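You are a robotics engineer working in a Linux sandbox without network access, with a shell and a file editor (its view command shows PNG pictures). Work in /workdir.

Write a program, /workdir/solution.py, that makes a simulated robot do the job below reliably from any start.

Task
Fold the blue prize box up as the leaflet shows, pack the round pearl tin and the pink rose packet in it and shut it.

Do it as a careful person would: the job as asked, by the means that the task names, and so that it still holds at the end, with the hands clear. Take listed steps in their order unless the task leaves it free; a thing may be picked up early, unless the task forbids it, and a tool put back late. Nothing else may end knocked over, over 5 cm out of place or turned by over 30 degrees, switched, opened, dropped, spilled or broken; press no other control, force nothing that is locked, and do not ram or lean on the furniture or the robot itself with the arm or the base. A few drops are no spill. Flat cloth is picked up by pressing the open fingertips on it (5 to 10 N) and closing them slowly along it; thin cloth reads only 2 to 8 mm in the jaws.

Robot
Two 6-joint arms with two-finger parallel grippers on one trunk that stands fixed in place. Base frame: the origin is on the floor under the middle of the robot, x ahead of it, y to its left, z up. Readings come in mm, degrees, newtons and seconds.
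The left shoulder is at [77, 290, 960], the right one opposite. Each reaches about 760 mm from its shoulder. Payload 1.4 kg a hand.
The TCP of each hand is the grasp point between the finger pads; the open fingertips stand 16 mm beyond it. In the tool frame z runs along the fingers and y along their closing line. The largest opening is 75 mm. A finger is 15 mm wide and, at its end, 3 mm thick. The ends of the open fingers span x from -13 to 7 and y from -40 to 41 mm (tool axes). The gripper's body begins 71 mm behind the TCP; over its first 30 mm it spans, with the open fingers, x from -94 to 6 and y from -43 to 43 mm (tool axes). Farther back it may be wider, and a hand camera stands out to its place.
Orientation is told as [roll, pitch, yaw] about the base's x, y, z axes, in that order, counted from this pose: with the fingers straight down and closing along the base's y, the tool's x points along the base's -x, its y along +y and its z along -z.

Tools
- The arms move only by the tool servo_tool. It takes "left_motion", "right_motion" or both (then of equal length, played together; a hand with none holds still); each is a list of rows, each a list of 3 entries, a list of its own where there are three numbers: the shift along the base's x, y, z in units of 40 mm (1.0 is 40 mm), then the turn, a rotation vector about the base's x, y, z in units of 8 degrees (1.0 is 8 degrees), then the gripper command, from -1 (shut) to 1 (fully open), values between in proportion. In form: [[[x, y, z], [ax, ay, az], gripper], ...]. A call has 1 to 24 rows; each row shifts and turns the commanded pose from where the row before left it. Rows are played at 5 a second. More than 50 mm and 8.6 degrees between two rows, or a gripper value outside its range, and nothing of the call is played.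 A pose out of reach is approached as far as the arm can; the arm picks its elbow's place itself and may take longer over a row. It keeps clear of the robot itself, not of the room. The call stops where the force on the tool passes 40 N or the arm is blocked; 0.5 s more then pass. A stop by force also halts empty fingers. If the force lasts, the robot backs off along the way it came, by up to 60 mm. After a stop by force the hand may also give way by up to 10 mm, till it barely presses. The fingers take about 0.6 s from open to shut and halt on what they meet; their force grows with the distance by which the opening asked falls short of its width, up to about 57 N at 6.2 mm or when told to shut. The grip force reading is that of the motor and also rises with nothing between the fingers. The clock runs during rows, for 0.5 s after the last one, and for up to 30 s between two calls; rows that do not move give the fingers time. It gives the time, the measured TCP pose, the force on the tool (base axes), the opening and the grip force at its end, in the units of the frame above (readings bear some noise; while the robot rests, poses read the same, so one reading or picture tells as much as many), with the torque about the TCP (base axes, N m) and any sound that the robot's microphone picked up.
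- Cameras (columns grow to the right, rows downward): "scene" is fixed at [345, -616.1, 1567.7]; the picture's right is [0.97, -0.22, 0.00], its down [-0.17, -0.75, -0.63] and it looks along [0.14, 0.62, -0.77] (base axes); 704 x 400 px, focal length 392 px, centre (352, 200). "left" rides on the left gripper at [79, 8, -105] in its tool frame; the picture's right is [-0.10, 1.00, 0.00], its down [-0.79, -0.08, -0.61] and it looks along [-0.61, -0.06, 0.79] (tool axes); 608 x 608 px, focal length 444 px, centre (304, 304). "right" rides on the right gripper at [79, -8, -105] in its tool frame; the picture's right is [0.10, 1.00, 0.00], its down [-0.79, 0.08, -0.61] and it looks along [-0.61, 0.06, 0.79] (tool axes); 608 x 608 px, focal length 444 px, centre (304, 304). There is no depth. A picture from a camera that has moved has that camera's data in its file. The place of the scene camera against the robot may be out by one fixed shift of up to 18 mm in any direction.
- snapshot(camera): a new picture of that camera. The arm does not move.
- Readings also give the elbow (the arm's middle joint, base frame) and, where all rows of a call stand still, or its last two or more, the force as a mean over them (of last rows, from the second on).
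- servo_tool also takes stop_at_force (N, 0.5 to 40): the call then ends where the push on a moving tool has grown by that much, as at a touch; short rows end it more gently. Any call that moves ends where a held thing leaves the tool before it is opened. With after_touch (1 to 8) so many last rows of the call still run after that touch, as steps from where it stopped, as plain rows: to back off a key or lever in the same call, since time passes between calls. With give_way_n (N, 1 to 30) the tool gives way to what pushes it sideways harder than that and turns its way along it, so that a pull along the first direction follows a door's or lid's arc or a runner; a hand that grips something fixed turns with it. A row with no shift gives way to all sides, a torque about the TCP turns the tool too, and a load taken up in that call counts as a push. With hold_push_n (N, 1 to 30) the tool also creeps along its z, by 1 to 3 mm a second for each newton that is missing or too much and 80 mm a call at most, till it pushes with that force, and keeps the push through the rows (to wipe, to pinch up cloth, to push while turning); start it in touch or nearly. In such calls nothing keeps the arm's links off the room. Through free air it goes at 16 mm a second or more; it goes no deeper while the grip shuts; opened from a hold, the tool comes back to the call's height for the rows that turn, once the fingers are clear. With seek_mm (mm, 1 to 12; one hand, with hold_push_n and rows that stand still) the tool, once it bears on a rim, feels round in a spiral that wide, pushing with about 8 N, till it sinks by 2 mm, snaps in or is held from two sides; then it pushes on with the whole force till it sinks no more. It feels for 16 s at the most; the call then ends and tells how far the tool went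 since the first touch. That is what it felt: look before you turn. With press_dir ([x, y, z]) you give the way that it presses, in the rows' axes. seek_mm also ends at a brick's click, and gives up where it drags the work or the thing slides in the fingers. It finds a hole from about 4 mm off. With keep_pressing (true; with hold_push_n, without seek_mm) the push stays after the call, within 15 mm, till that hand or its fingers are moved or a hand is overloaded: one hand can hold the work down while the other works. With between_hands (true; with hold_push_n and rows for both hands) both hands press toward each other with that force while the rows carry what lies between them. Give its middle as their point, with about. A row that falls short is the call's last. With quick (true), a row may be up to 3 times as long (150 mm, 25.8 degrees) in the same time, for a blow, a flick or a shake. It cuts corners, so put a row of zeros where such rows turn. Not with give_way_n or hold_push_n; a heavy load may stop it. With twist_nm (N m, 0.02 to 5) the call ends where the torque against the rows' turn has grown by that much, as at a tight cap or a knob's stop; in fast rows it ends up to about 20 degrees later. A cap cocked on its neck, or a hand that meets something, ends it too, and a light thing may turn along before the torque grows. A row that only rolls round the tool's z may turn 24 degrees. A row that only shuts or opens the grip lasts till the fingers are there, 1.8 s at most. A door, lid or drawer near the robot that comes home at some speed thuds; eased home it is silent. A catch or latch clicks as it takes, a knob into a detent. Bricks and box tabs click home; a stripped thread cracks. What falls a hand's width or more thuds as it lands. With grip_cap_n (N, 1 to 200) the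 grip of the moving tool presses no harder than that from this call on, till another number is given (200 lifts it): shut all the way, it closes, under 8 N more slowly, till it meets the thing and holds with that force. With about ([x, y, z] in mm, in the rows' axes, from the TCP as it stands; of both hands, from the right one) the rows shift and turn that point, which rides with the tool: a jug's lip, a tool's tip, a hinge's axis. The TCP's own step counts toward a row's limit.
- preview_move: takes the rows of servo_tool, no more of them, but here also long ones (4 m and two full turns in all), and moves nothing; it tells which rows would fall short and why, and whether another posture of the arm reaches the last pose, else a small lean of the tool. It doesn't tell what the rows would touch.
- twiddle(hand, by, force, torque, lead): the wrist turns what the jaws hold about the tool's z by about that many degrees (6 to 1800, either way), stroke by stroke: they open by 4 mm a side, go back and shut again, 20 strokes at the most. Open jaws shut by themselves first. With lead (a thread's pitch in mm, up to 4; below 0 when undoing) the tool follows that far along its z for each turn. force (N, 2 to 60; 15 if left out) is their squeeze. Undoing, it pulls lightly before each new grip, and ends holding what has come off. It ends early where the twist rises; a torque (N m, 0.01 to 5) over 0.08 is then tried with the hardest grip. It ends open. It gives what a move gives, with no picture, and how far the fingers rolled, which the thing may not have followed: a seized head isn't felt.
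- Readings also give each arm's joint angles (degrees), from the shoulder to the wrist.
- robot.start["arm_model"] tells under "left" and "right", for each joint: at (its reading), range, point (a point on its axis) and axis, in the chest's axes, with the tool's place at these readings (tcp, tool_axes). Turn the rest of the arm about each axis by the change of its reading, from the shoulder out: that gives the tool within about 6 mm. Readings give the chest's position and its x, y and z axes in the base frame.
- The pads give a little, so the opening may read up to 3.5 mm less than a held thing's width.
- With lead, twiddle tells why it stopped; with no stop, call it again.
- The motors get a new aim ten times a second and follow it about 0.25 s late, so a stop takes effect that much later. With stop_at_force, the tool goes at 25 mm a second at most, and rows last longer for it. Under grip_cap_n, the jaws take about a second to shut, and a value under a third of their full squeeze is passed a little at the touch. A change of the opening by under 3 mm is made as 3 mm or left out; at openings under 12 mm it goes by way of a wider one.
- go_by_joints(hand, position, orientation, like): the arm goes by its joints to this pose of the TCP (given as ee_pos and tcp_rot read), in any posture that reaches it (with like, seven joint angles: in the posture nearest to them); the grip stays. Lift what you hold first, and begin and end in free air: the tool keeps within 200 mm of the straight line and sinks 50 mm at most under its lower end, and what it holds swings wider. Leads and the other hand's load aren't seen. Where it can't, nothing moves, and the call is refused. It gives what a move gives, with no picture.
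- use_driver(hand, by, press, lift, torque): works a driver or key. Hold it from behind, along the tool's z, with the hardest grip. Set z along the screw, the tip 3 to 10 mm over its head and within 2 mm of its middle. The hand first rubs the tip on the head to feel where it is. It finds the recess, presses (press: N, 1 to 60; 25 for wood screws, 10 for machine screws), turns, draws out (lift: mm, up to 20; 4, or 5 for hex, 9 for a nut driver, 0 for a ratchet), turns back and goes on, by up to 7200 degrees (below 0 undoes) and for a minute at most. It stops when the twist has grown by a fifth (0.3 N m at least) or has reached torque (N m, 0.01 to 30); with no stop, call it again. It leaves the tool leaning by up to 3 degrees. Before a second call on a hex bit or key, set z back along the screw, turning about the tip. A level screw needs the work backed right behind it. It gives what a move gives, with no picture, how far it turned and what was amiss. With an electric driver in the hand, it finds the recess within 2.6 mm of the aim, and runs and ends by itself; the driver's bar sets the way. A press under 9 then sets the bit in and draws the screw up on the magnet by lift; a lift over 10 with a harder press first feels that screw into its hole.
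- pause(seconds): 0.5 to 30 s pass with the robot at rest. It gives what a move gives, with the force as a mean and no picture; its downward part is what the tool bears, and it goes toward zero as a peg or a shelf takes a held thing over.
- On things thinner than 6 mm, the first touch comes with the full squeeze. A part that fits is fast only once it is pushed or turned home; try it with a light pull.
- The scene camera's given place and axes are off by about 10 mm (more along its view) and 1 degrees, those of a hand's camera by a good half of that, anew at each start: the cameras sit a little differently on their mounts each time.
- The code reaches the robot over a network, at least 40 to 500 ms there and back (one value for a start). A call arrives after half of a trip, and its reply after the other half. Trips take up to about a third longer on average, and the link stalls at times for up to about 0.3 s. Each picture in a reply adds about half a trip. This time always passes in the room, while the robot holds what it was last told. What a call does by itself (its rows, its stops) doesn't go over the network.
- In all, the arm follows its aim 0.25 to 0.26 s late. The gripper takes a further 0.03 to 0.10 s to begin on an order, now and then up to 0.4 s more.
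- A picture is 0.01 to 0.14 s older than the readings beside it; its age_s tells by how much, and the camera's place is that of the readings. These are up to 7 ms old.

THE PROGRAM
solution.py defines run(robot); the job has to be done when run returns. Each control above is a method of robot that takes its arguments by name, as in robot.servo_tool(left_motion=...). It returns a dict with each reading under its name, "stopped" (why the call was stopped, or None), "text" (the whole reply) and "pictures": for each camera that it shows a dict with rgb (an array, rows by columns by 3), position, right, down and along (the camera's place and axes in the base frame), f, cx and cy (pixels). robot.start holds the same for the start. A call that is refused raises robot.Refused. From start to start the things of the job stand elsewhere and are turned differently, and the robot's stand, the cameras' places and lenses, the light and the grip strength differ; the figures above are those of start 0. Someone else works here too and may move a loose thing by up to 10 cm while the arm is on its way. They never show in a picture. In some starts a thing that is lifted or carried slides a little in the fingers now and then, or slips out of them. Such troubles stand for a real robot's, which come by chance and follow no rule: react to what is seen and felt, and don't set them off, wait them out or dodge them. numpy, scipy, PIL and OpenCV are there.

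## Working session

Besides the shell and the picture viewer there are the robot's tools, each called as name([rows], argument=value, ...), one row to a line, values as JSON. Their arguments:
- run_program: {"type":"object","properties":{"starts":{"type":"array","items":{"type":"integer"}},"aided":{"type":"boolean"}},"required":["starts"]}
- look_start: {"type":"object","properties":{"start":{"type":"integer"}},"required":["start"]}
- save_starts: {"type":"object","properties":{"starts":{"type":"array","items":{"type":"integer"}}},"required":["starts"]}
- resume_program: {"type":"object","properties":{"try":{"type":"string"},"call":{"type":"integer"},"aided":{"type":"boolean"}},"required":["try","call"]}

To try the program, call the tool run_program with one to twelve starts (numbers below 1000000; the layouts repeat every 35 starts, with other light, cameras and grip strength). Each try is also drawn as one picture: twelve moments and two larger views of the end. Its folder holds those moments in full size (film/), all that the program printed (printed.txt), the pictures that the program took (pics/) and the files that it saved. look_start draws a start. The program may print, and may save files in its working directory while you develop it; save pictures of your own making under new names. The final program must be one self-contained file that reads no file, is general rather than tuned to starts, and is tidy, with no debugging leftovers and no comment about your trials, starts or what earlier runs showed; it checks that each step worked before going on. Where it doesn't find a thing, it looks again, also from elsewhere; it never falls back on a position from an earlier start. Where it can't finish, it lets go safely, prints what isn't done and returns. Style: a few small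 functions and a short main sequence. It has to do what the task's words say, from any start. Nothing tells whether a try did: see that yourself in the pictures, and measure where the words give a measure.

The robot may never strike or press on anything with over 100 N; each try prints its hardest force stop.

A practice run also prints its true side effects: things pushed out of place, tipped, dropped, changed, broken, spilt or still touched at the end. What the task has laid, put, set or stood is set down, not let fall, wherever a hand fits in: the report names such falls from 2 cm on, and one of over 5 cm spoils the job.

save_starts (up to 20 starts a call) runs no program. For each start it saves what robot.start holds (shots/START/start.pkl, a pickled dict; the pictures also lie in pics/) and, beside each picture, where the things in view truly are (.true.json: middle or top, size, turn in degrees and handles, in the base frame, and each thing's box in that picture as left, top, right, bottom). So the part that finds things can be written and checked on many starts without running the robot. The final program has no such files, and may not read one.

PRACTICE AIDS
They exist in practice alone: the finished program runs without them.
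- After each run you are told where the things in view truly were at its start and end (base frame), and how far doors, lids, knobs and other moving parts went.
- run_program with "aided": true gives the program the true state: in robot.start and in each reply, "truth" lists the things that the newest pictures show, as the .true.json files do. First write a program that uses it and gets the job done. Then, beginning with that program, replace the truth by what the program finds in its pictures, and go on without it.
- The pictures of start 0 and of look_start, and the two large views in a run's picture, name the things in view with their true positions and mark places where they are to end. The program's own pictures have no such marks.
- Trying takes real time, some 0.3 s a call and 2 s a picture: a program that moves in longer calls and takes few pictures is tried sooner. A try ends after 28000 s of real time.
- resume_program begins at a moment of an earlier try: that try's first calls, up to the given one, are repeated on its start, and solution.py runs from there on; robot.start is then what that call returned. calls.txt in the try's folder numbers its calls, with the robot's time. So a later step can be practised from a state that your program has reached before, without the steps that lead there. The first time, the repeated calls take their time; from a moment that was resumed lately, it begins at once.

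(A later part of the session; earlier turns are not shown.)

View /workdir/pics/a.png

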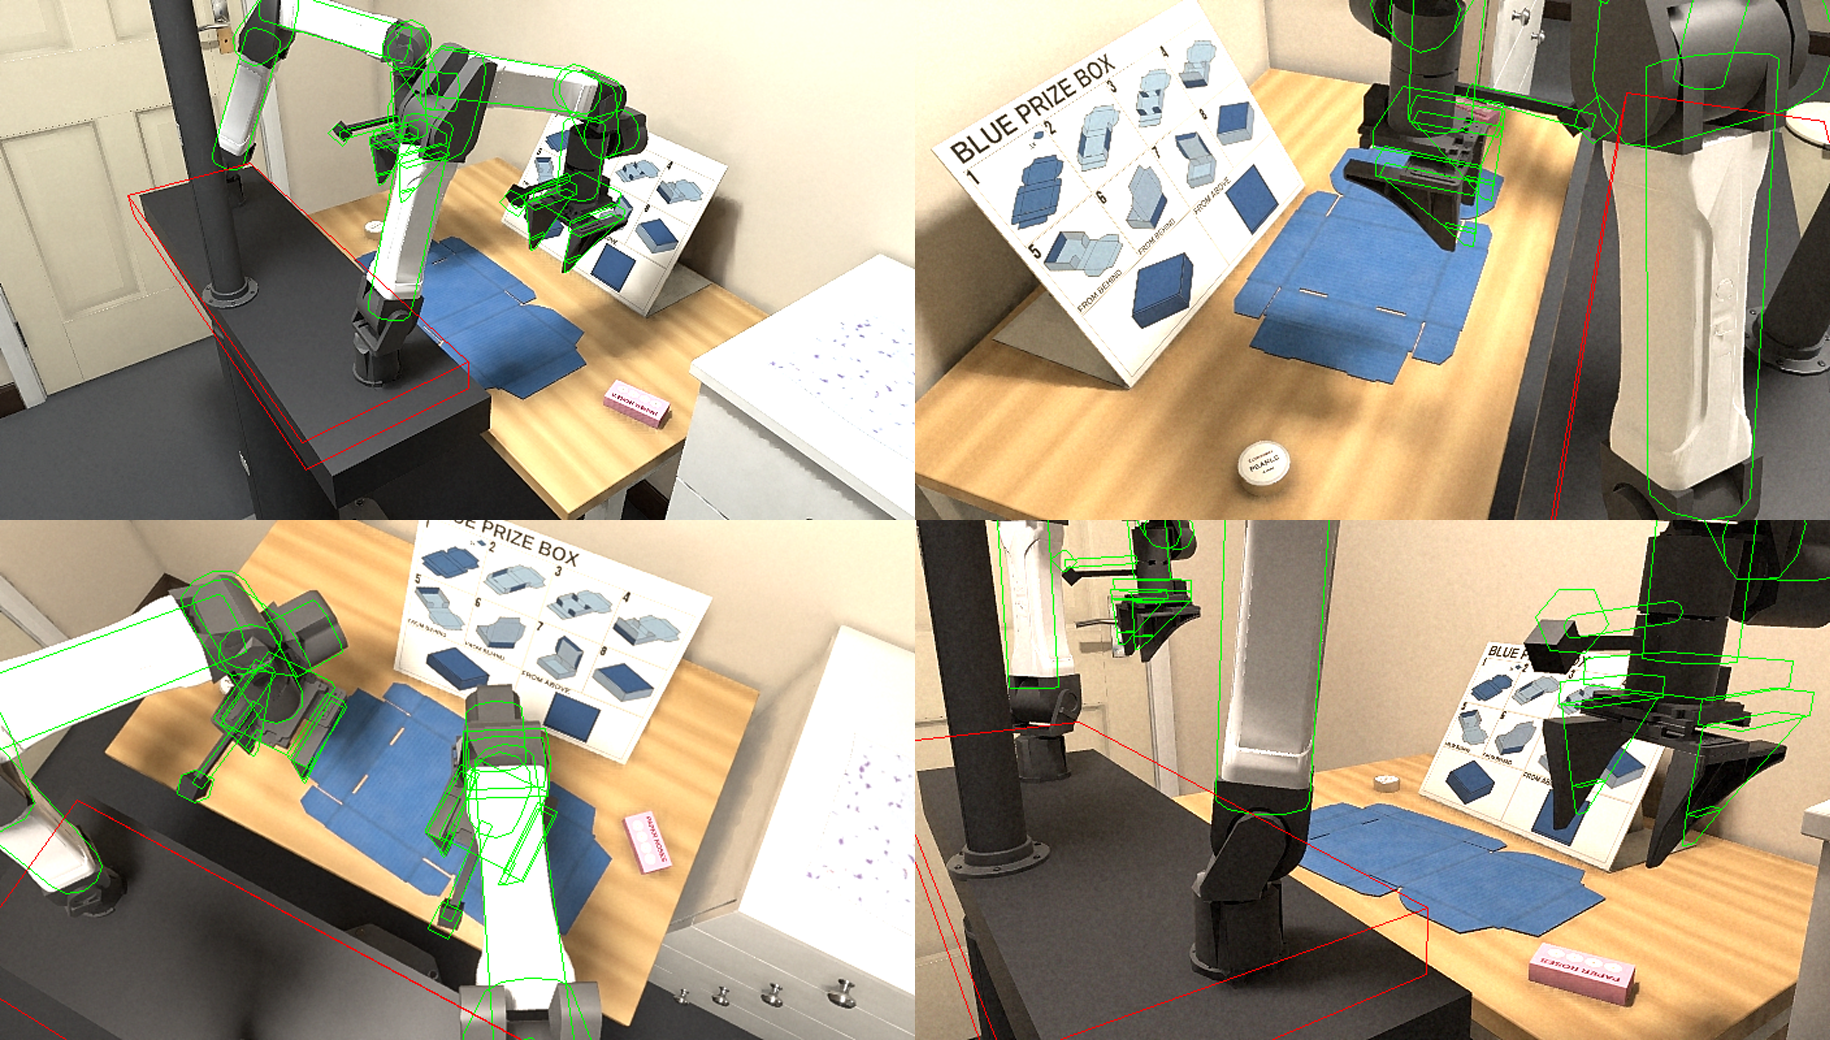

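```bash
cd /workdir; ls; ls src dev runs; wc -l src/* dev/*.py; cat src/a_base.py src/b_box.py
```

```text
dev
pics
runs
shots
solution.py
src
start0
dev:
L
__pycache__
body.py
core.py
err.py
err2.py
fit0.py
fit1.py
fit33.pkl
geo.py
lab.py
lib.py
mont.py
ov.py
poses.pkl
t1.py

runs:
003_start0
004_start33
005_start33
006_start5
007_start10
008_start15
009_start15
010_start15

src:
a_base.py
b_box.py
c_vision.py
d_model.py
e_rig.py
  105 src/a_base.py
   76 src/b_box.py
  126 src/c_vision.py
  156 src/d_model.py
   56 src/e_rig.py
   34 dev/body.py
    9 dev/core.py
   40 dev/err.py
   28 dev/err2.py
   56 dev/fit0.py
   69 dev/fit1.py
   28 dev/geo.py
   70 dev/lab.py
  109 dev/lib.py
   12 dev/mont.py
   24 dev/ov.py
   17 dev/t1.py
 1015 total
"""Fold the blue prize box, pack the pearl tin and the rose packet in it and shut it.

Lengths are in mm and angles in degrees. In the box's frame the origin is under the middle of its floor,
x points away from the robot, y towards the front wall and z up.
"""
import cv2
import numpy as np
from scipy.spatial import cKDTree
from scipy.spatial.transform import Rotation

HANDS = {"left": 1, "right": -1}
X, Y, Z = np.eye(3)


class Failed(Exception):
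    """A step of the job could not be done."""


# ---------------------------------------------------------------- geometry

def vec(*values):
    return np.array(values, float)


def unit(v):
    return v / np.maximum(np.linalg.norm(v, axis=-1, keepdims=True), 1e-9)


def turn(rotation_vector):
    return Rotation.from_rotvec(np.array(rotation_vector, float), degrees=True).as_matrix()


def turn_vector(matrix):
    return Rotation.from_matrix(matrix).as_rotvec(degrees=True)


def tool_axes(roll, pitch, yaw):
    return Rotation.from_euler("xyz", [roll, pitch, yaw], degrees=True).as_matrix() @ np.diag([-1.0, 1, -1])


# ---------------------------------------------------------------- arms

TIP = vec(1.5, 0, 16)           # middle of the shut fingers' end, in the tool frame
UPPER_ARM, FOREARM, WRIST, TOOL = vec(0, 0, 264), vec(-60, 0, 245), vec(0, 0, 74), vec(44, 0, 166.5)
JOINT_MIN, JOINT_MAX = vec(-148, -88, 2, -88, 2, -118), vec(173, 118, 175, 88, 178, 118)


def arm_root(hand):
    return vec(60, 300 * HANDS[hand], 960)


def joint_angles(hand, position, axes):
    """The joint angles for a TCP pose, and how much farther the arm could stretch."""
    side = HANDS[hand]
    wrist = position - axes @ TOOL - arm_root(hand)
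    out = unit(wrist * (1, 1, 0))
    across = np.cross(Z, out)
    link = unit(axes[:, 2] - (axes[:, 2] @ across) * across)
    end = wrist - WRIST[2] * link - 20 * out
    upper, fore, span = UPPER_ARM[2], np.linalg.norm(FOREARM), np.linalg.norm(end)
    bend = np.arccos(np.clip((span ** 2 - upper ** 2 - fore ** 2) / (2 * upper * fore), -1, 1))
    shoulder = np.arctan2(end @ out, end[2]) - np.arctan2(fore * np.sin(bend), upper + fore * np.cos(bend))
    elbow = bend + np.arctan2(-FOREARM[0], FOREARM[2])
    pitch = np.arctan2(link @ out, link[2]) % (2 * np.pi) - shoulder - elbow
    neutral = np.cross(across, link)
    roll = np.arctan2(np.cross(axes[:, 0], neutral) @ axes[:, 2], neutral @ axes[:, 0])
    angles = (-side * np.arctan2(out[1], out[0]), shoulder, elbow, pitch,
              np.pi / 2 + side * np.arcsin(axes[:, 2] @ across), side * roll)
    return np.degrees(angles), upper + fore - span


def joint_lines(hand, angles):
    """Direction of, and a point on, each joint's axis."""
    side = HANDS[hand]
    links = (0 * X, 20 * X, UPPER_ARM, FOREARM, WRIST, 0 * X)
    hinges = (-side * Z, Y, Y, Y, -side * X, -side * Z)
    point, frame, directions, points = arm_root(hand), np.eye(3), [], []
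    for link, hinge, angle in zip(links, hinges, angles - vec(0, 0, 0, 0, 90, 0)):
        point = point + frame @ link
        directions.append(frame @ hinge)
        points.append(point)
        frame = frame @ turn(hinge * angle)
    return np.array(directions), np.array(points)


def reach_margin(hand, position, axes):
    angles, stretch = joint_angles(hand, position, axes)
    return min(stretch - 3, np.min(angles - JOINT_MIN), np.min(JOINT_MAX - angles))


# Spread of an arm's faults: joint offsets, sag under weight (3 joints), play in the wrist (2), shift of its root.
ARM_SPREAD = np.r_[[1.0] * 6, [0.15] * 3, [0.3] * 2, [1.0] * 3]


def fault_effects(hand, position, axes):
    """Shift and turn of the TCP (6 rows) for a unit of each of the arm's faults."""
    directions, points = joint_lines(hand, joint_angles(hand, position, axes)[0])
    masses = ((1, 1.4, (points[1] + points[2]) / 2), (2, 1.0, (points[2] + points[3]) / 2),
              (3, 0.45, 0.3 * points[3] + 0.7 * points[4]), (4, 1.1, points[4] + axes @ vec(5, 0, 65)))
    load = np.array([sum(9.81e-3 * mass * np.cross(Z, centre - points[j]) @ directions[j]
                         for last, mass, centre in masses if last >= j) for j in range(6)])
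    joints = np.c_[np.radians(np.cross(directions, position - points)), directions].T
    return np.c_[joints, joints[:, 1:4] * load[1:4], joints[:, 3:5] * np.tanh(load[3:5] / 0.1), np.eye(6)[:, :3]]


# ---------------------------------------------------------------- the box

CARD = 2.6                      # thickness
HALF_X, HALF_Y, WALL = 91.5, 81.5, 48.0


def both_halves(*points):
    return list(points) + [(-x, y) for x, y in reversed(points)]


def cutting_pattern():
    """For each panel: its parent, the way it points from its crease, the crease's distance and its outline."""
    panels = {
        "floor": (None, X, 0, both_halves((91.5, -81.5), (91.5, 81.5))),
        "front": ("floor", Y, 81.5, both_halves((91.5, 81.5), (91.5, 130.3))),
        "rim": ("front", Y, 129.5, both_halves((89, 129.5), (88.6, 136.5))),
        "inner": ("rim", Y, 136.5, both_halves((88.6, 136.5), (85.8, 182.4), (68.3, 182.4), (65.6, 185.4),
                                               (35.2, 185.4), (32.7, 182.4))),
        "back": ("floor", -Y, 81.6, both_halves((91.5, -130.4), (91.5, -81.5))),
        "lid": ("back", -Y, 129.7, both_halves((87.8, -283.2), (87.8, -129.7))),
        "flap": ("lid", -Y, 282.7, both_halves((70.4, -322.7), (82.2, -282.7)))}
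    halves = {
        "side": ("floor", X, 91.5, [(91.5, -79), (139.4, -79), (139.4, 79), (91.5, 79)]),
        "front ear": ("side", Y, 78.1, [(94.8, 78), (137.5, 78), (137.5, 118.1), (127.5, 138.1), (94.8, 138.1)]),
        "back ear": ("side", -Y, 78.1, [(94.8, -78), (94.8, -133.7), (127.5, -133.7), (137.5, -113.8), (137.5, -78)]),
        "wing": ("lid", X, 87.0, [(87, -276.4), (126.9, -260.6), (126.9, -179.9), (115.9, -158.7), (102.8, -142.4),
                                  (87, -134.7)])}
    for where, flip in (("far ", 1), ("near ", -1)):
        for name, (parent, way, crease, outline) in halves.items():
            panels[where + name] = (where + parent if parent == "side" else parent, way * (flip, 1, 1), crease,
                                    [(flip * x, y) for x, y in outline][::flip])
    return panels


PANELS = cutting_pattern()
NAMES = list(PANELS)
SLOTS = [[(x, 72.6), (x, 77.3), (x + 36.7, 77.3), (x + 36.7, 72.6)] for x in (32.0, -68.7)]


def carried_by():
    """Which creases (columns) move which panels (rows)."""
    table = np.eye(len(NAMES))
    for k, name in enumerate(NAMES[1:], 1):
        table[k] += table[NAMES.index(PANELS[name][0])]
    return table[:, 1:]


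def edge_samples():
    """Points a millimetre apart on the upper and lower edges of all panels: panel, place and direction."""
    rows = []
    for k, outline in [(k, PANELS[name][3]) for k, name in enumerate(NAMES)] + [(0, slot) for slot in SLOTS]:
        for a, b in zip(np.array(outline), np.roll(outline, -1, axis=0)):
            count = int(np.ceil(np.linalg.norm(b - a)))
            rows += [(k, *(a + (b - a) * (i + 0.5) / count), z, *unit(b - a), 0)
                     for i in range(count) for z in (0.1, CARD - 0.1)]
    rows = np.array(rows)
    return rows[:, 0].astype(int), rows[:, 1:4], rows[:, 4:]


CARRIED_BY = carried_by()
EDGE_PANEL, EDGE_POINT, EDGE_WAY = edge_samples()


def fold(angles):
    """For these crease angles: each panel's turn and shift, and each crease's direction and place."""
    turns, shifts, directions, points = [np.eye(3)], [np.zeros(3)], [], []
    for name, angle in zip(NAMES[1:], angles):
        parent, way, crease, _ = PANELS[name]
        k, axis, point = NAMES.index(parent), np.cross(way, Z), way * crease + Z * CARD / 2
        directions.append(turns[k] @ axis)
        points.append(turns[k] @ point + shifts[k])
        turns.append(turns[k] @ turn(axis * angle))
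        shifts.append(points[-1] - turns[-1] @ point)
    return [np.array(part) for part in (turns, shifts, directions, points)]
```

```bash
cd /workdir; cat src/c_vision.py src/d_model.py src/e_rig.py
```

```text
# ---------------------------------------------------------------- pictures

class View:
    """A pinhole camera at a known pose."""

    def __init__(self, picture, position, axes):
        self.position, self.axes = position, axes
        self.focal, self.centre = picture["f"], vec(picture["cx"], picture["cy"])
        self.shape = picture["rgb"].shape[:2]

    def local(self, points):
        return (points - self.position) @ self.axes

    def pixels(self, points):
        local = self.local(points)
        return local[..., :2] / np.maximum(local[..., 2:], 1.0) * self.focal + self.centre

    def rays(self, pixels):
        return np.c_[(pixels - self.centre) / self.focal, np.ones(len(pixels))] @ self.axes.T

    def on_level(self, pixels, height):
        rays = self.rays(pixels)
        return self.position + rays * ((height - self.position[2]) / np.minimum(rays[:, 2:], -1e-3))

    def holds(self, pixels, border=0):
        return np.all((pixels > border) & (pixels < vec(*self.shape[::-1]) - border), axis=-1)

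    def fill(self, mask, corners, value, margin=0):
        """Draws the part of a flat polygon that is in front of the camera."""
        depth, kept = self.local(corners)[:, 2] - 15, []
        for a, b, da, db in zip(corners, np.roll(corners, -1, axis=0), depth, np.roll(depth, -1)):
            kept += [a] * int(da > 0) + ([a + (b - a) * da / (da - db)] if da * db < 0 else [])
        if kept:
            points = np.round((self.pixels(np.array(kept)) + margin - 0.5) * 8).astype(np.int32)
            cv2.fillPoly(mask, [points], value, shift=3)


def given_pose(picture):
    axes = np.array([picture["right"], picture["down"], picture["along"]]).T
    return np.array(picture["position"], float), Rotation.from_matrix(axes).as_matrix()


def sample(image, pixels):
    pixels = (np.asarray(pixels) - 0.5).astype(np.float32)
    if pixels.ndim == 2:
        return sample(image, pixels[None] + 0.5)[0] if len(pixels) else np.zeros((0,) + image.shape[2:])
    return cv2.remap(image, pixels, None, cv2.INTER_LINEAR, borderMode=cv2.BORDER_REPLICATE)


def smooth(picture, sigma=0.9):
    return cv2.GaussianBlur(picture["rgb"].astype(np.float32), (0, 0), sigma)


def blueness(rgb):
    """Above 0.1 on the card and below -0.2 on the wooden table, in light or shade."""
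    return (rgb[..., 2] - rgb[..., 0]) / (rgb[..., 2] + rgb[..., 0] + 12)


def ridge_points(image, least):
    """Places and uphill directions of the steps in a one-channel image."""
    gx, gy = cv2.Sobel(image, -1, 1, 0) / 8, cv2.Sobel(image, -1, 0, 1) / 8
    slope = np.hypot(gx, gy)
    found = cv2.Canny((gx * 16).astype(np.int16), (gy * 16).astype(np.int16), 16 * least, 24 * least, L2gradient=True)
    v, u = np.nonzero(np.pad(found[3:-3, 3:-3], 3))
    v, u = v[::len(v) // 30000 + 1], u[::len(v) // 30000 + 1]
    pixels, normals = np.c_[u, v] + 0.5, unit(np.c_[gx[v, u], gy[v, u]])
    before, at, after = sample(slope, pixels - normals), slope[v, u], sample(slope, pixels + normals)
    peak = np.clip(0.5 * (before - after) / np.minimum(before - 2 * at + after, -1e-3), -1, 1)
    return pixels + normals * peak[:, None], normals


def card_outline(picture):
    """Where the card ends and the table begins: pixels and outward directions."""
    rgb = smooth(picture)
    blue = blueness(rgb)
    pixels, normals = ridge_points(rgb[..., 0] - 0.6 * rgb[..., 2], 2)
    wood = sample(blue, pixels + 2.5 * normals) < -0.2
    card = np.max([sample(blue, pixels - k * normals) for k in (3, 6, 9)], axis=0) > 0.1
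    return pixels[wood & card][::2], normals[wood & card][::2]


def expected_outline(view, angles, margin=60):
    """The edge samples that form the folded card's outline in a view: indices, pixels and outward directions."""
    turns, shifts = fold(angles)[:2]
    mask = np.zeros(np.add(view.shape, 2 * margin), np.uint8)
    for k, name in enumerate(NAMES):
        for z in (0, CARD):
            layer = np.zeros_like(mask) if k == 0 else mask
            for outline, value in [(PANELS[name][3], 1)] + [(slot, 0) for slot in SLOTS if k == 0]:
                view.fill(layer, np.c_[outline, [z] * len(outline)] @ turns[k].T + shifts[k], value, margin)
            mask |= layer
    frames = turns[EDGE_PANEL]
    points = np.einsum("nij,nj->ni", frames, EDGE_POINT) + shifts[EDGE_PANEL]
    ways = np.einsum("nij,nj->ni", frames, EDGE_WAY)
    cut, face = np.cross(ways, frames[:, :, 2]), frames[:, :, 2] * np.sign(EDGE_POINT[:, 2:] - 1)
    sight = view.position - points
    grazed = np.sum(sight * cut, axis=1) * np.sum(sight * face, axis=1) < 0
    pixels = view.pixels(points)
    normals = unit(view.pixels(points + ways) - pixels)[:, ::-1] * (1, -1)
    normals *= np.sign(np.sum((view.pixels(points + cut + face) - pixels) * normals, axis=1))[:, None]
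    index = np.flatnonzero(grazed & view.holds(pixels, 4 - margin) & (view.local(points)[:, 2] > 20))
    beyond = (pixels[index] + 2.2 * normals[index] + margin).astype(int)
    index = index[mask[beyond[:, 1], beyond[:, 0]] == 0]
    return index, pixels[index], normals[index]


def find_fingertip(picture, view, side, opening, reach=48):
    """How far a finger's end is from where a view in the tool frame expects it (pixels), and how clear it is."""
    corners = vec((6, 6.6, -4), (6, 2.4, 15), (6, 1.6, 16), (6, 0, 16), (-3, 0, 16), (-23, 0, -4))
    corners = view.pixels((corners + Y * opening / 2) * (1, side, 1))
    shade = np.log(smooth(picture) + 8)
    gx, gy = cv2.Sobel(shade, -1, 1, 0) / 8, cv2.Sobel(shade, -1, 0, 1) / 8
    shifts = np.stack(np.meshgrid(*[np.arange(-reach, reach, 0.5)] * 2), axis=-1)
    scores = []
    for a, b in zip(corners, corners[1:]):
        normal = unit(b - a)[::-1] * (1, -1)
        for point in np.linspace(a, b, int(np.linalg.norm(b - a) / 3) + 4)[1:-1]:
            step = sample(gx, shifts + point) * normal[0] + sample(gy, shifts + point) * normal[1]
            along = sample(gx, shifts + point) * normal[1] - sample(gy, shifts + point) * normal[0]
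            excess = np.maximum(np.linalg.norm(step, axis=-1) - np.linalg.norm(along, axis=-1), 0)
            scores.append(np.sqrt(excess))
    score = np.mean(scores, axis=0)
    best = np.unravel_index(np.argmax(score), score.shape)
    return shifts[best], score[best]


# ---------------------------------------------------------------- what is where

class World:
    """A Kalman estimate of the arms' faults, the cameras' mounts, the box's pose and its crease angles."""

    def __init__(self, start):
        spreads = {"left": ARM_SPREAD, "right": ARM_SPREAD, "left camera": [4.5] * 3 + [0.6] * 3,
                   "right camera": [4.5] * 3 + [0.6] * 3, "scene camera": [14] * 3 + [0.9] * 3,
                   "box": [15, 15, 0.3, 0.05, 0.05, 3], "creases": [0.05] * (len(NAMES) - 1), "play": [0.15] * 6}
        ends = np.cumsum([len(spread) for spread in spreads.values()])
        self.part = {name: np.arange(end - len(spread), end) for (name, spread), end in zip(spreads.items(), ends)}
        self.state = np.zeros(ends[-1])
        self.cover = np.diag(np.concatenate(list(spreads.values())) ** 2.0)
        self.mounts = {}
        for hand in HANDS:
            position, axes = given_pose(start["pictures"][hand])
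            tool = tool_axes(*start[hand + "_tcp_rot"])
            self.mounts[hand] = tool.T @ (position - start[hand + "_ee_pos"]), tool.T @ axes

    def __getitem__(self, name):
        return self.state[self.part[name]]

    def reset(self, index, values, spreads):
        """Replaces a part of the estimate by a fresh guess."""
        self.state[index] = values
        self.cover[index, :] = self.cover[:, index] = 0
        self.cover[index, index] = np.square(spreads)

    def box_may_have_moved(self, shift, yaw):
        index = self.part["box"][[0, 1, 5]]
        self.cover[index, index] += np.square([shift, shift, yaw])

    def expect(self, crease, angle, spread):
        self.reset(self.part["creases"][NAMES.index(crease) - 1], angle, spread)

    def angle(self, crease):
        return self["creases"][NAMES.index(crease) - 1]

    def doubt(self, crease):
        return np.sqrt(np.diag(self.cover)[self.part["creases"][NAMES.index(crease) - 1]])

    def box(self):
        pose = self["box"]
        return pose[:3], turn([pose[3], pose[4], 0]) @ turn(Z * pose[5])

    def true_pose(self, hand, position, axes):
        error = fault_effects(hand, position, axes) @ self[hand]
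        return position + error[:3], turn(error[3:]) @ axes

    def read_pose(self, hand, position, axes):
        """What the arm reads when its TCP is truly at this pose."""
        error = fault_effects(hand, position, axes) @ self[hand]
        error = fault_effects(hand, position - error[:3], turn(-error[3:]) @ axes) @ self[hand]
        return position - error[:3], turn(-error[3:]) @ axes

    def camera(self, name, picture):
        """A picture's true view in the base frame, and how the state shifts and turns it (6 rows)."""
        position, axes = given_pose(picture)
        effects, mount = np.zeros((6, len(self.state))), self[name + " camera"]
        if name == "scene":
            effects[:, self.part["scene camera"]] = np.eye(6)
            return View(picture, position + mount[:3], turn(mount[3:]) @ axes), effects
        offset, tilt = self.mounts[name]
        tool = axes @ tilt.T
        tcp = position - tool @ offset
        faults = fault_effects(name, tcp, tool)
        error = faults @ self[name] + faults[:, :6] @ self["play"]
        tool = turn(error[3:]) @ tool
        lever = tool @ (offset + mount[:3])
        faults[:3] += np.radians(np.cross(faults[3:].T, lever)).T
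        effects[:, self.part[name]], effects[:, self.part["play"]] = faults, faults[:, :6]
        effects[:, self.part[name + " camera"]] = np.kron(np.eye(2), tool)
        return View(picture, tcp + error[:3] + lever, tool @ turn(mount[3:]) @ tilt), effects

    def box_view(self, name, picture):
        view, (origin, frame) = self.camera(name, picture)[0], self.box()
        return View(picture, frame.T @ (view.position - origin), frame.T @ view.axes)

    def solve(self, prior, misses, slopes, weights):
        """One Gauss-Newton step from the state so far; gives the covariance that goes with it."""
        weighted = slopes.T * weights
        cover = np.linalg.solve(np.eye(len(prior)) + self.cover @ weighted @ slopes, self.cover)
        self.state = prior - cover @ weighted @ (misses + slopes @ (prior - self.state))
        return (cover + cover.T) / 2

    def see_fingers(self, hand, picture, opening):
        """Finds how a hand's camera sits on its mount from its own open fingers."""
        (offset, tilt), prior = self.mounts[hand], self.state.copy()
        nominal = View(picture, offset, tilt)
        shifts, scores = zip(*[find_fingertip(picture, nominal, side, opening) for side in (1, -1)])
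        if min(scores) < 0.3 or np.linalg.norm(shifts[0] - shifts[1]) > 25:
            return False
        ends = np.array([vec(3, side * (opening / 2 + 1), 9) for side in (1, -1)])
        seen = nominal.pixels(ends) + shifts
        for _ in range(3):
            mount = self[hand + " camera"]
            view = View(picture, offset + mount[:3], turn(mount[3:]) @ tilt)
            slopes = np.zeros((4, len(prior)))
            twice = np.repeat(ends, 2, axis=0)
            pulls = pixel_slopes(view, twice, np.tile(np.eye(2), (2, 1)))
            slopes[:, self.part[hand + " camera"]] = -twist_slopes(pulls, twice - view.position)
            cover = self.solve(prior, (view.pixels(ends) - seen).ravel(), slopes, np.ones(4))
        self.cover = cover
        return True

    def edge_misses(self, name, picture, index, pixels, normals):
        """How far the edge samples lie beyond the pixels matched to them, and how the state changes that."""
        view, effects = self.camera(name, picture)
        (origin, frame), (turns, shifts, directions, hinges) = self.box(), fold(self["creases"])
        panels = EDGE_PANEL[index]
        local = np.einsum("nij,nj->ni", turns[panels], EDGE_POINT[index]) + shifts[panels]
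        points = local @ frame.T + origin
        pulls = pixel_slopes(view, points, normals)
        slopes = -twist_slopes(pulls, points - view.position) @ effects
        slopes[:, self.part["box"]] = twist_slopes(pulls, points - origin)
        swings = np.radians(np.cross(directions, local[:, None] - hinges))
        slopes[:, self.part["creases"]] = np.einsum("nki,ni->nk", swings, pulls @ frame) * CARRIED_BY[panels]
        return np.sum((view.pixels(points) - pixels) * normals, axis=1), slopes

    def see_box(self, name, picture):
        """Fits the estimate to the card's outline in a picture; gives the share of the outline that it explains."""
        pixels, normals = card_outline(picture)
        if len(pixels) < 30:
            return 0.0
        self.reset(self.part["play"], 0, 0.15)
        prior = self.state.copy()
        for scale in (30, 20, 12, 8, 5, 3, 2, 1, 1):
            index, expected, ways = expected_outline(self.box_view(name, picture), self["creases"])
            if len(index) < 30:
                self.state = prior
                return 0.0
            lever = 10 + 3 * scale
            gaps, nearest = cKDTree(np.c_[expected, ways * lever]).query(np.c_[pixels, normals * lever])
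            for _ in range(2):
                misses, slopes = self.edge_misses(name, picture, index[nearest], pixels, ways[nearest])
                weights = 1 / (1 + (gaps / (2 * scale + 3)) ** 4) / (scale ** 2 + misses ** 2) / 8
                cover = self.solve(prior, misses, slopes, weights)
        share = np.mean((gaps < 6) & (np.abs(misses) < 2))
        if share > 0.5:
            self.cover = cover
        else:
            self.state = prior
        return share


def pixel_slopes(view, points, normals):
    """How far the points' pixels move along the normals for a shift of the points."""
    local = view.local(points)
    along = -np.sum(normals * local[:, :2], axis=1) / local[:, 2]
    return np.c_[normals, along] * (view.focal / local[:, 2:]) @ view.axes.T


def twist_slopes(pulls, levers):
    return np.c_[pulls, np.radians(np.cross(levers, pulls))]


# ---------------------------------------------------------------- moving

class Rig:
    """The robot, moved by the true places of its fingertips."""

    def __init__(self, robot):
        self.robot, self.reading, self.world = robot, robot.start, World(robot.start)
        self.command = {hand: self.read(hand) for hand in HANDS}
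        self.grip = {hand: 1.0 for hand in HANDS}

    def read(self, hand):
        return np.array(self.reading[hand + "_ee_pos"]), tool_axes(*self.reading[hand + "_tcp_rot"])

    def tip(self, hand):
        """Where a hand's fingertips are and how it is turned, in the box's frame."""
        (position, axes), (origin, frame) = self.world.true_pose(hand, *self.read(hand)), self.world.box()
        return frame.T @ (position + axes @ TIP - origin), frame.T @ axes

    def to_command(self, hand, tip, axes):
        origin, frame = self.world.box()
        return self.world.read_pose(hand, origin + frame @ (tip - axes @ TIP), frame @ axes)

    def play(self, poses, pace=30, rest=0, **options):
        """Takes each given hand through its list of commanded TCP poses, pace mm a row."""
        rows, command = {hand: [] for hand in poses}, dict(self.command)
        for stage in zip(*poses.values()):
            moves = [(position - command[hand][0], turn_vector(axes @ command[hand][1].T))
                     for hand, (position, axes) in zip(poses, stage)]
            count = int(max(max(np.linalg.norm(shift) / pace, np.linalg.norm(spin) / 7) for shift, spin in moves)) + 1
            for hand, (shift, spin) in zip(poses, moves):
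                rows[hand] += [[(shift / count / 40).tolist(), (spin / count / 8).tolist(), self.grip[hand]]] * count
            command.update(zip(poses, stage))
        for hand in rows:
            rows[hand] += [[[0, 0, 0], [0, 0, 0], self.grip[hand]]] * rest
        for first in range(0, len(rows[hand]), 24):
            motions = {hand + "_motion": rows[hand][first:first + 24] for hand in rows}
            self.reading = self.robot.servo_tool(**motions, **options)
            if self.reading["stopped"] or "out of reach" in self.reading["text"]:
                self.command.update({hand: self.read(hand) for hand in rows})
                return False
        self.command = command
        return True

    def go(self, hand, *path, **options):
        return self.play({hand: [self.to_command(hand, np.array(tip, float), axes) for tip, axes in path]}, **options)

    def jaws(self, hand, opening):
        self.grip[hand] = opening / 37.5 - 1

    def picture(self, camera):
        return self.robot.snapshot(camera=camera)["pictures"][camera]

    def look(self, camera):
        return self.world.see_box(camera, self.picture(camera))
```

```bash
cd /workdir; cat dev/core.py dev/lab.py dev/body.py dev/ov.py dev/L solution.py
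```

```text
import glob,pickle
for _f in sorted(glob.glob('/workdir/src/[a-y]_*.py')): exec(compile(open(_f).read(),_f,'exec'))
np.set_printoptions(suppress=True,linewidth=200)
def overlay(w,cam,pic,gain=1.3):
    im=cv2.convertScaleAbs(pic['rgb'],alpha=gain); v=w.box_view(cam,pic)
    T,S=fold(w['creases'])[:2]; P=np.einsum('nij,nj->ni',T[EDGE_PANEL],EDGE_POINT)+S[EDGE_PANEL]; u=v.pixels(P[1::6]); u=u[v.holds(u)].astype(int); im[u[:,1],u[:,0]]=(255,255,0)
    for p in card_outline(pic)[0].astype(int): im[p[1],p[0]]=(0,255,0)
    u=expected_outline(v,w['creases'])[1]; u=u[v.holds(u)].astype(int); im[u[:,1],u[:,0]]=(255,0,0)
    return im if cam=='scene' else im[::-1,::-1].copy()
from core import *
import copy
LOG=open('log.txt','w')
def log(*a): print(*[np.round(x,1) if isinstance(x,(np.ndarray,float)) else x for x in a],file=LOG,flush=True)
TN={'front':'front wall','rim':'wall top','inner':'inner wall','back':'back wall','lid':'lid','flap':'lid flap'}
SH={n:''.join(w[0] for w in n.split()).upper() if ' ' in n else n for n in NAMES}
class Spy:
    """wraps the robot: counts calls, keeps truth and pictures"""
    def __init__(s,robot): s.r=robot; s.start=robot.start; s.Refused=robot.Refused; s.n=0; s.T={}; s.rec=[]; s.note(robot.start); s.rig=None
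    def note(s,r):
        for t in r.get('truth',[]): s.T[t['name']]=t
        s.seen={t['name'] for t in r.get('truth',[])}
    def __getattr__(s,name):
        def call(**k):
            r=getattr(s.r,name)(**k); s.n+=1; s.note(r)
            if name=='snapshot':
                with open('rec.pkl','ab') as f: pickle.dump(dict(cam=k['camera'],n=s.n,pic=r['pictures'][k['camera']],truth=dict(s.T),seen=s.seen,world=copy.deepcopy(s.rig.world.__dict__),grip=dict(s.rig.grip),reading={k:v for k,v in s.rig.reading.items() if k not in('pictures','truth')}),f)
            elif name!='preview_move':
                extra=[l.replace('out of reach, approached as far as the arm can','OOR') for l in r['text'].split('\n') if not any(l.startswith(x) for x in('time_s','left_','right_','chest','left joints','right joints'))]
                if extra or r['stopped']: log('   !',s.n,r['stopped'],extra)
            return r
        return call
def true_angles(T,seen=None):
    mir=abs(T['blue prize box']['yaw'])<90; out={}
    for n in NAMES[1:]:
        t=TN.get(n) or n.replace('far','right' if mir else 'left').replace('near ','left ' if mir else 'right ').replace('wing','lid wing')
        t='blue prize box '+t
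        if t in (seen if seen is not None else T): out[n]=T[t]['now']
    return out
def true_box(T):
    b=T['blue prize box']; mir=abs(b['yaw'])<90
    return vec(b['centre'][0],-b['centre'][1],-b['yaw']) if mir else vec(b['centre'][0],b['centre'][1],b['yaw']%360-180)
def show(rig,hand=None,tag=''):
    spy=rig.robot
    while not isinstance(spy,Spy): spy=spy.robot
    a=[spy.n,tag]
    for h in ([hand] if isinstance(hand,str) else hand or []):
        B=rig.world.box()[1]; a+=[h[0],rig.tip(h)[0],'m-c',B.T@(rig.read(h)[0]-rig.command[h][0]),'F',(B.T@rig.reading[h+'_wrist_force']).round().astype(int)]
    if 'blue prize box' in spy.T:
        b=spy.T['blue prize box']; a+=['box',true_box(spy.T).astype(int)]+([('tilt',b['tilt'],b['centre'][2])] if b['tilt'] or b['centre'][2]>752 else [])+[' '.join(f'{SH[k]}={v:.0f}' for k,v in true_angles(spy.T,spy.seen).items() if abs(v)>.5)]
    log(*a)
def sync(rig):
    """box pose and creases from truth"""
    spy=rig.robot; rig.world.state[rig.world.part['box'][[0,1,5]]]=true_box(spy.T)+rig.bias
    for k,v in true_angles(spy.T).items(): rig.world.expect(k,v,.3)
def save(rig,name):
    pickle.dump(dict(world=rig.world.__dict__,T=rig.robot.T,**{k:v for k,v in rig.__dict__.items() if k not in('robot','reading','world')}),open(name+'.pkl','wb')); log('SAVED',name,'call',rig.robot.n)
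def begin(robot,path=None,n=0):
    spy=Spy(robot)
    if path:
        d=pickle.load(open(path,'rb')); rig=Rig.__new__(Rig); rig.world=World.__new__(World); rig.world.__dict__=d.pop('world'); spy.T={**d.pop('T'),**spy.T}; rig.__dict__.update(d); rig.robot=spy; rig.reading=robot.start; spy.rig=rig; spy.n=n
        return rig
    rig=Rig(spy); spy.rig=rig; w=rig.world; t=true_box(spy.T); w.state[w.part['box']]=(t[0],t[1],750,0,0,t[2])
    views={'left':[((-20,170,150),(-10,5,-40)),((30,110,110),(-25,10,10)),((-60,150,80),(0,-5,-80)),((-60,110,90),(-10,10,0))],
           'right':[((-20,-170,150),(10,5,40)),((30,-120,110),(25,10,-10)),((-60,-150,80),(0,-5,80)),((-60,-130,90),(10,10,0))]}
    for k in range(4):
        P={}
        for h in HANDS:
            p,R=rig.to_command(h,vec(*views[h][k][0]),tool_axes(*views[h][k][1]))
            while reach_margin(h,p,R)<3: p=p+5*unit((arm_root(h)-p)*(1,1,0))
            P[h]=[(p,R)]
        rig.play(P,rest=2)
        for h in HANDS:
            pic=rig.picture(h)
            if k<2: w.see_fingers(h,pic,75)
            s=w.see_box(h,pic)
            if s<.7: log('share',h,k,s)
    rig.bias=w['box'][[0,1,5]]-t; log('bias',rig.bias)
    for h in HANDS: rig.jaws(h,0)
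    save(rig,'cal'); return rig
from core import *
from scipy.spatial import ConvexHull
import itertools
def boxpts(x,y,z): return np.array(list(itertools.product(x,y,z)),float)
def cyl(a,b,r,n=10):
    d=unit(b-a); u=unit(np.cross(d,vec(.31,.57,.76))); v=np.cross(d,u); t=np.arange(n)*2*np.pi/n; c=r*(np.outer(np.cos(t),u)+np.outer(np.sin(t),v)); return np.r_[a+c,b+c]
def hand_parts(h,opening):
    P={}
    for s in(1,-1):
        P['tip%+d'%s]=(np.r_[boxpts((-3,6),(0,2.2),(16,)),boxpts((-22,6),(0,6.4),(-3,))]+Y*opening/2)*(1,s,1)
        P['fin%+d'%s]=(np.r_[boxpts((-22,6),(0,6.4),(-3,)),boxpts((-80,4),(3,22),(-56,))]+Y*opening/2)*(1,s,1)
        P['car%+d'%s]=(boxpts((-82,4),(0,24),(-56,-71))+Y*opening/2)*(1,s,1)
    P['body']=boxpts((-92,4),(-43,43),(-71,-88)); P['mot']=cyl(vec(-44,0,-88),vec(-44,0,-195),29)
    P['rod']=cyl(vec(-20,0,-118),vec(85,8*HANDS[h],-112),6); P['cam']=boxpts((-11,11),(-11,11),(-11,11))@turn([0,-38,0]).T+vec(87,8*HANDS[h],-115)
    return P
def arm_parts(h,p,R,opening=0):
    P={k:v@R.T+p for k,v in hand_parts(h,opening).items()}
    d,o=joint_lines(h,joint_angles(h,p,R)[0]); a5=d[4]*HANDS[h]
    P['j5']=cyl(o[4]+30*a5,o[4]+82*a5,30); P['j4']=cyl(o[3]-35*d[3],o[3]+35*d[3],31); P['l4']=np.r_[cyl(o[3]-33*d[3],o[3]+33*d[3],22),cyl(o[4]+30*a5,o[4]+45*a5,30)]
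    f=unit(o[3]-o[2]); f=turn(d[2]*13.76)@f
    P['fore']=cyl(o[3],o[3]-245*f,27); P['elb']=np.r_[cyl(o[2]-45*d[2],o[2]+45*d[2],33),cyl(o[3]-200*f,o[3]-245*f,30)]; P['up']=cyl(o[1],o[2],30)
    return P
BEAM=boxpts((-100,150),(-390,390),(845,893))
def draw(im,view,parts,col):
    for P in parts:
        if (view.local(P)[:,2]>10).all(): cv2.polylines(im,[cv2.convexHull(view.pixels(P).astype('i4'))],True,col,1)
if __name__=='__main__':
    from ov import montage
    ims=[]
    for i in (4,10,3,30):
        s=pickle.load(open(f'../shots/{i}/start.pkl','rb')); pic=s['pictures']['scene']; v=View(pic,*given_pose(pic)); im=cv2.convertScaleAbs(pic['rgb'],alpha=1.5)
        for h in HANDS: draw(im,v,arm_parts(h,np.array(s[h+'_ee_pos']),tool_axes(*s[h+'_tcp_rot']),75).values(),(0,255,0))
        draw(im,v,[BEAM,BEAM[1::2]],(255,0,0)); ims.append(im)
    montage(ims,2,1.3)
# usage: ov.py run|- cols scale mode(raw|ov|fit) n1 n2 ...
import sys
from core import *
def load(run):
    D=sorted(glob.glob('/workdir/runs/'+('' if run=='-' else run)+'*'))[-1]; rec=[]
    with open(D+'/rec.pkl','rb') as f:
        while True:
            try: rec.append(pickle.load(f))
            except EOFError: return rec
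def world(r): w=World.__new__(World); w.__dict__=pickle.loads(pickle.dumps(r['world'])); return w
def montage(ims,cols,sc,out='/workdir/pics/a.png'):
    ims=[cv2.resize(i,None,fx=sc,fy=sc,interpolation=cv2.INTER_AREA if sc<1 else cv2.INTER_CUBIC) for i in ims]; H=max(i.shape[0] for i in ims);W=max(i.shape[1] for i in ims)
    M=np.zeros((H*((len(ims)+cols-1)//cols),W*min(cols,len(ims)),3),'u1')
    for k,i in enumerate(ims): M[k//cols*H:k//cols*H+i.shape[0],k%cols*W:k%cols*W+i.shape[1]]=i
    cv2.imwrite(out,M[...,::-1])
if __name__=='__main__':
    rec=load(sys.argv[1]); ns=[int(a) for a in sys.argv[5:]]; ims=[]
    for r in rec:
        if ns and r['n'] not in ns: continue
        w=world(r)
        if sys.argv[4]=='fit': print(r['n'],w.see_box(r['cam'],r['pic']),w['creases'].round())
        im=overlay(w,r['cam'],r['pic']) if sys.argv[4]!='raw' else cv2.convertScaleAbs(r['pic']['rgb'] if r['cam']=='scene' else r['pic']['rgb'][::-1,::-1],alpha=1.4)
        cv2.putText(im,f"{r['n']} {r['cam']}",(3,22),0,.8,(255,255,0),2); ims.append(im)
    montage(ims,int(sys.argv[2]),float(sys.argv[3]))
#!/bin/bash
cd /workdir; cat $(ls -d runs/* | tail -1)/log.txt | sed 's/unseen.*//; s/\.0,/,/g; s/  */ /g' | cut -c1-260
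import sys; sys.path.insert(0,'/workdir/dev')
from lab import *
def run(robot):
    g=begin(robot,'/workdir/runs/009_start15/cal.pkl',12)
    RR=tool_axes(30,0,0); RL=turn([-15,0,0])@turn([0,-15,0])@tool_axes(0,0,-90)
    g.go('right',((10,10,30),RR),((10,10,0),RR),rest=2); g.go('right',((10,10,-45),RR),rest=1); show(g,'right')
    g.jaws('left',40)
    g.go('left',((-135,20,40),RL),((-135,20,10),RL),rest=1); show(g,'left')
    g.go('left',((-135,20,2),RL),rest=1); show(g,'left')
    for x in(120,105): g.go('left',((-x,20,2),RL),rest=1); show(g,'left',x)
    g.picture('left')
    for x,z in((103,8),(103,12),(103,16),(103,20),(103,24),(102,28),(100,32)):
        g.go('left',((-x,20,z),RL),pace=4); show(g,'left',z)
    g.picture('left')
    g.go('left',((-135,20,32),RL),pace=6); show(g,'left','released')
    g.go('left',((-135,20,32),RL),rest=22); show(g,'left','later')
    g.picture('left'); save(g,'a')
```

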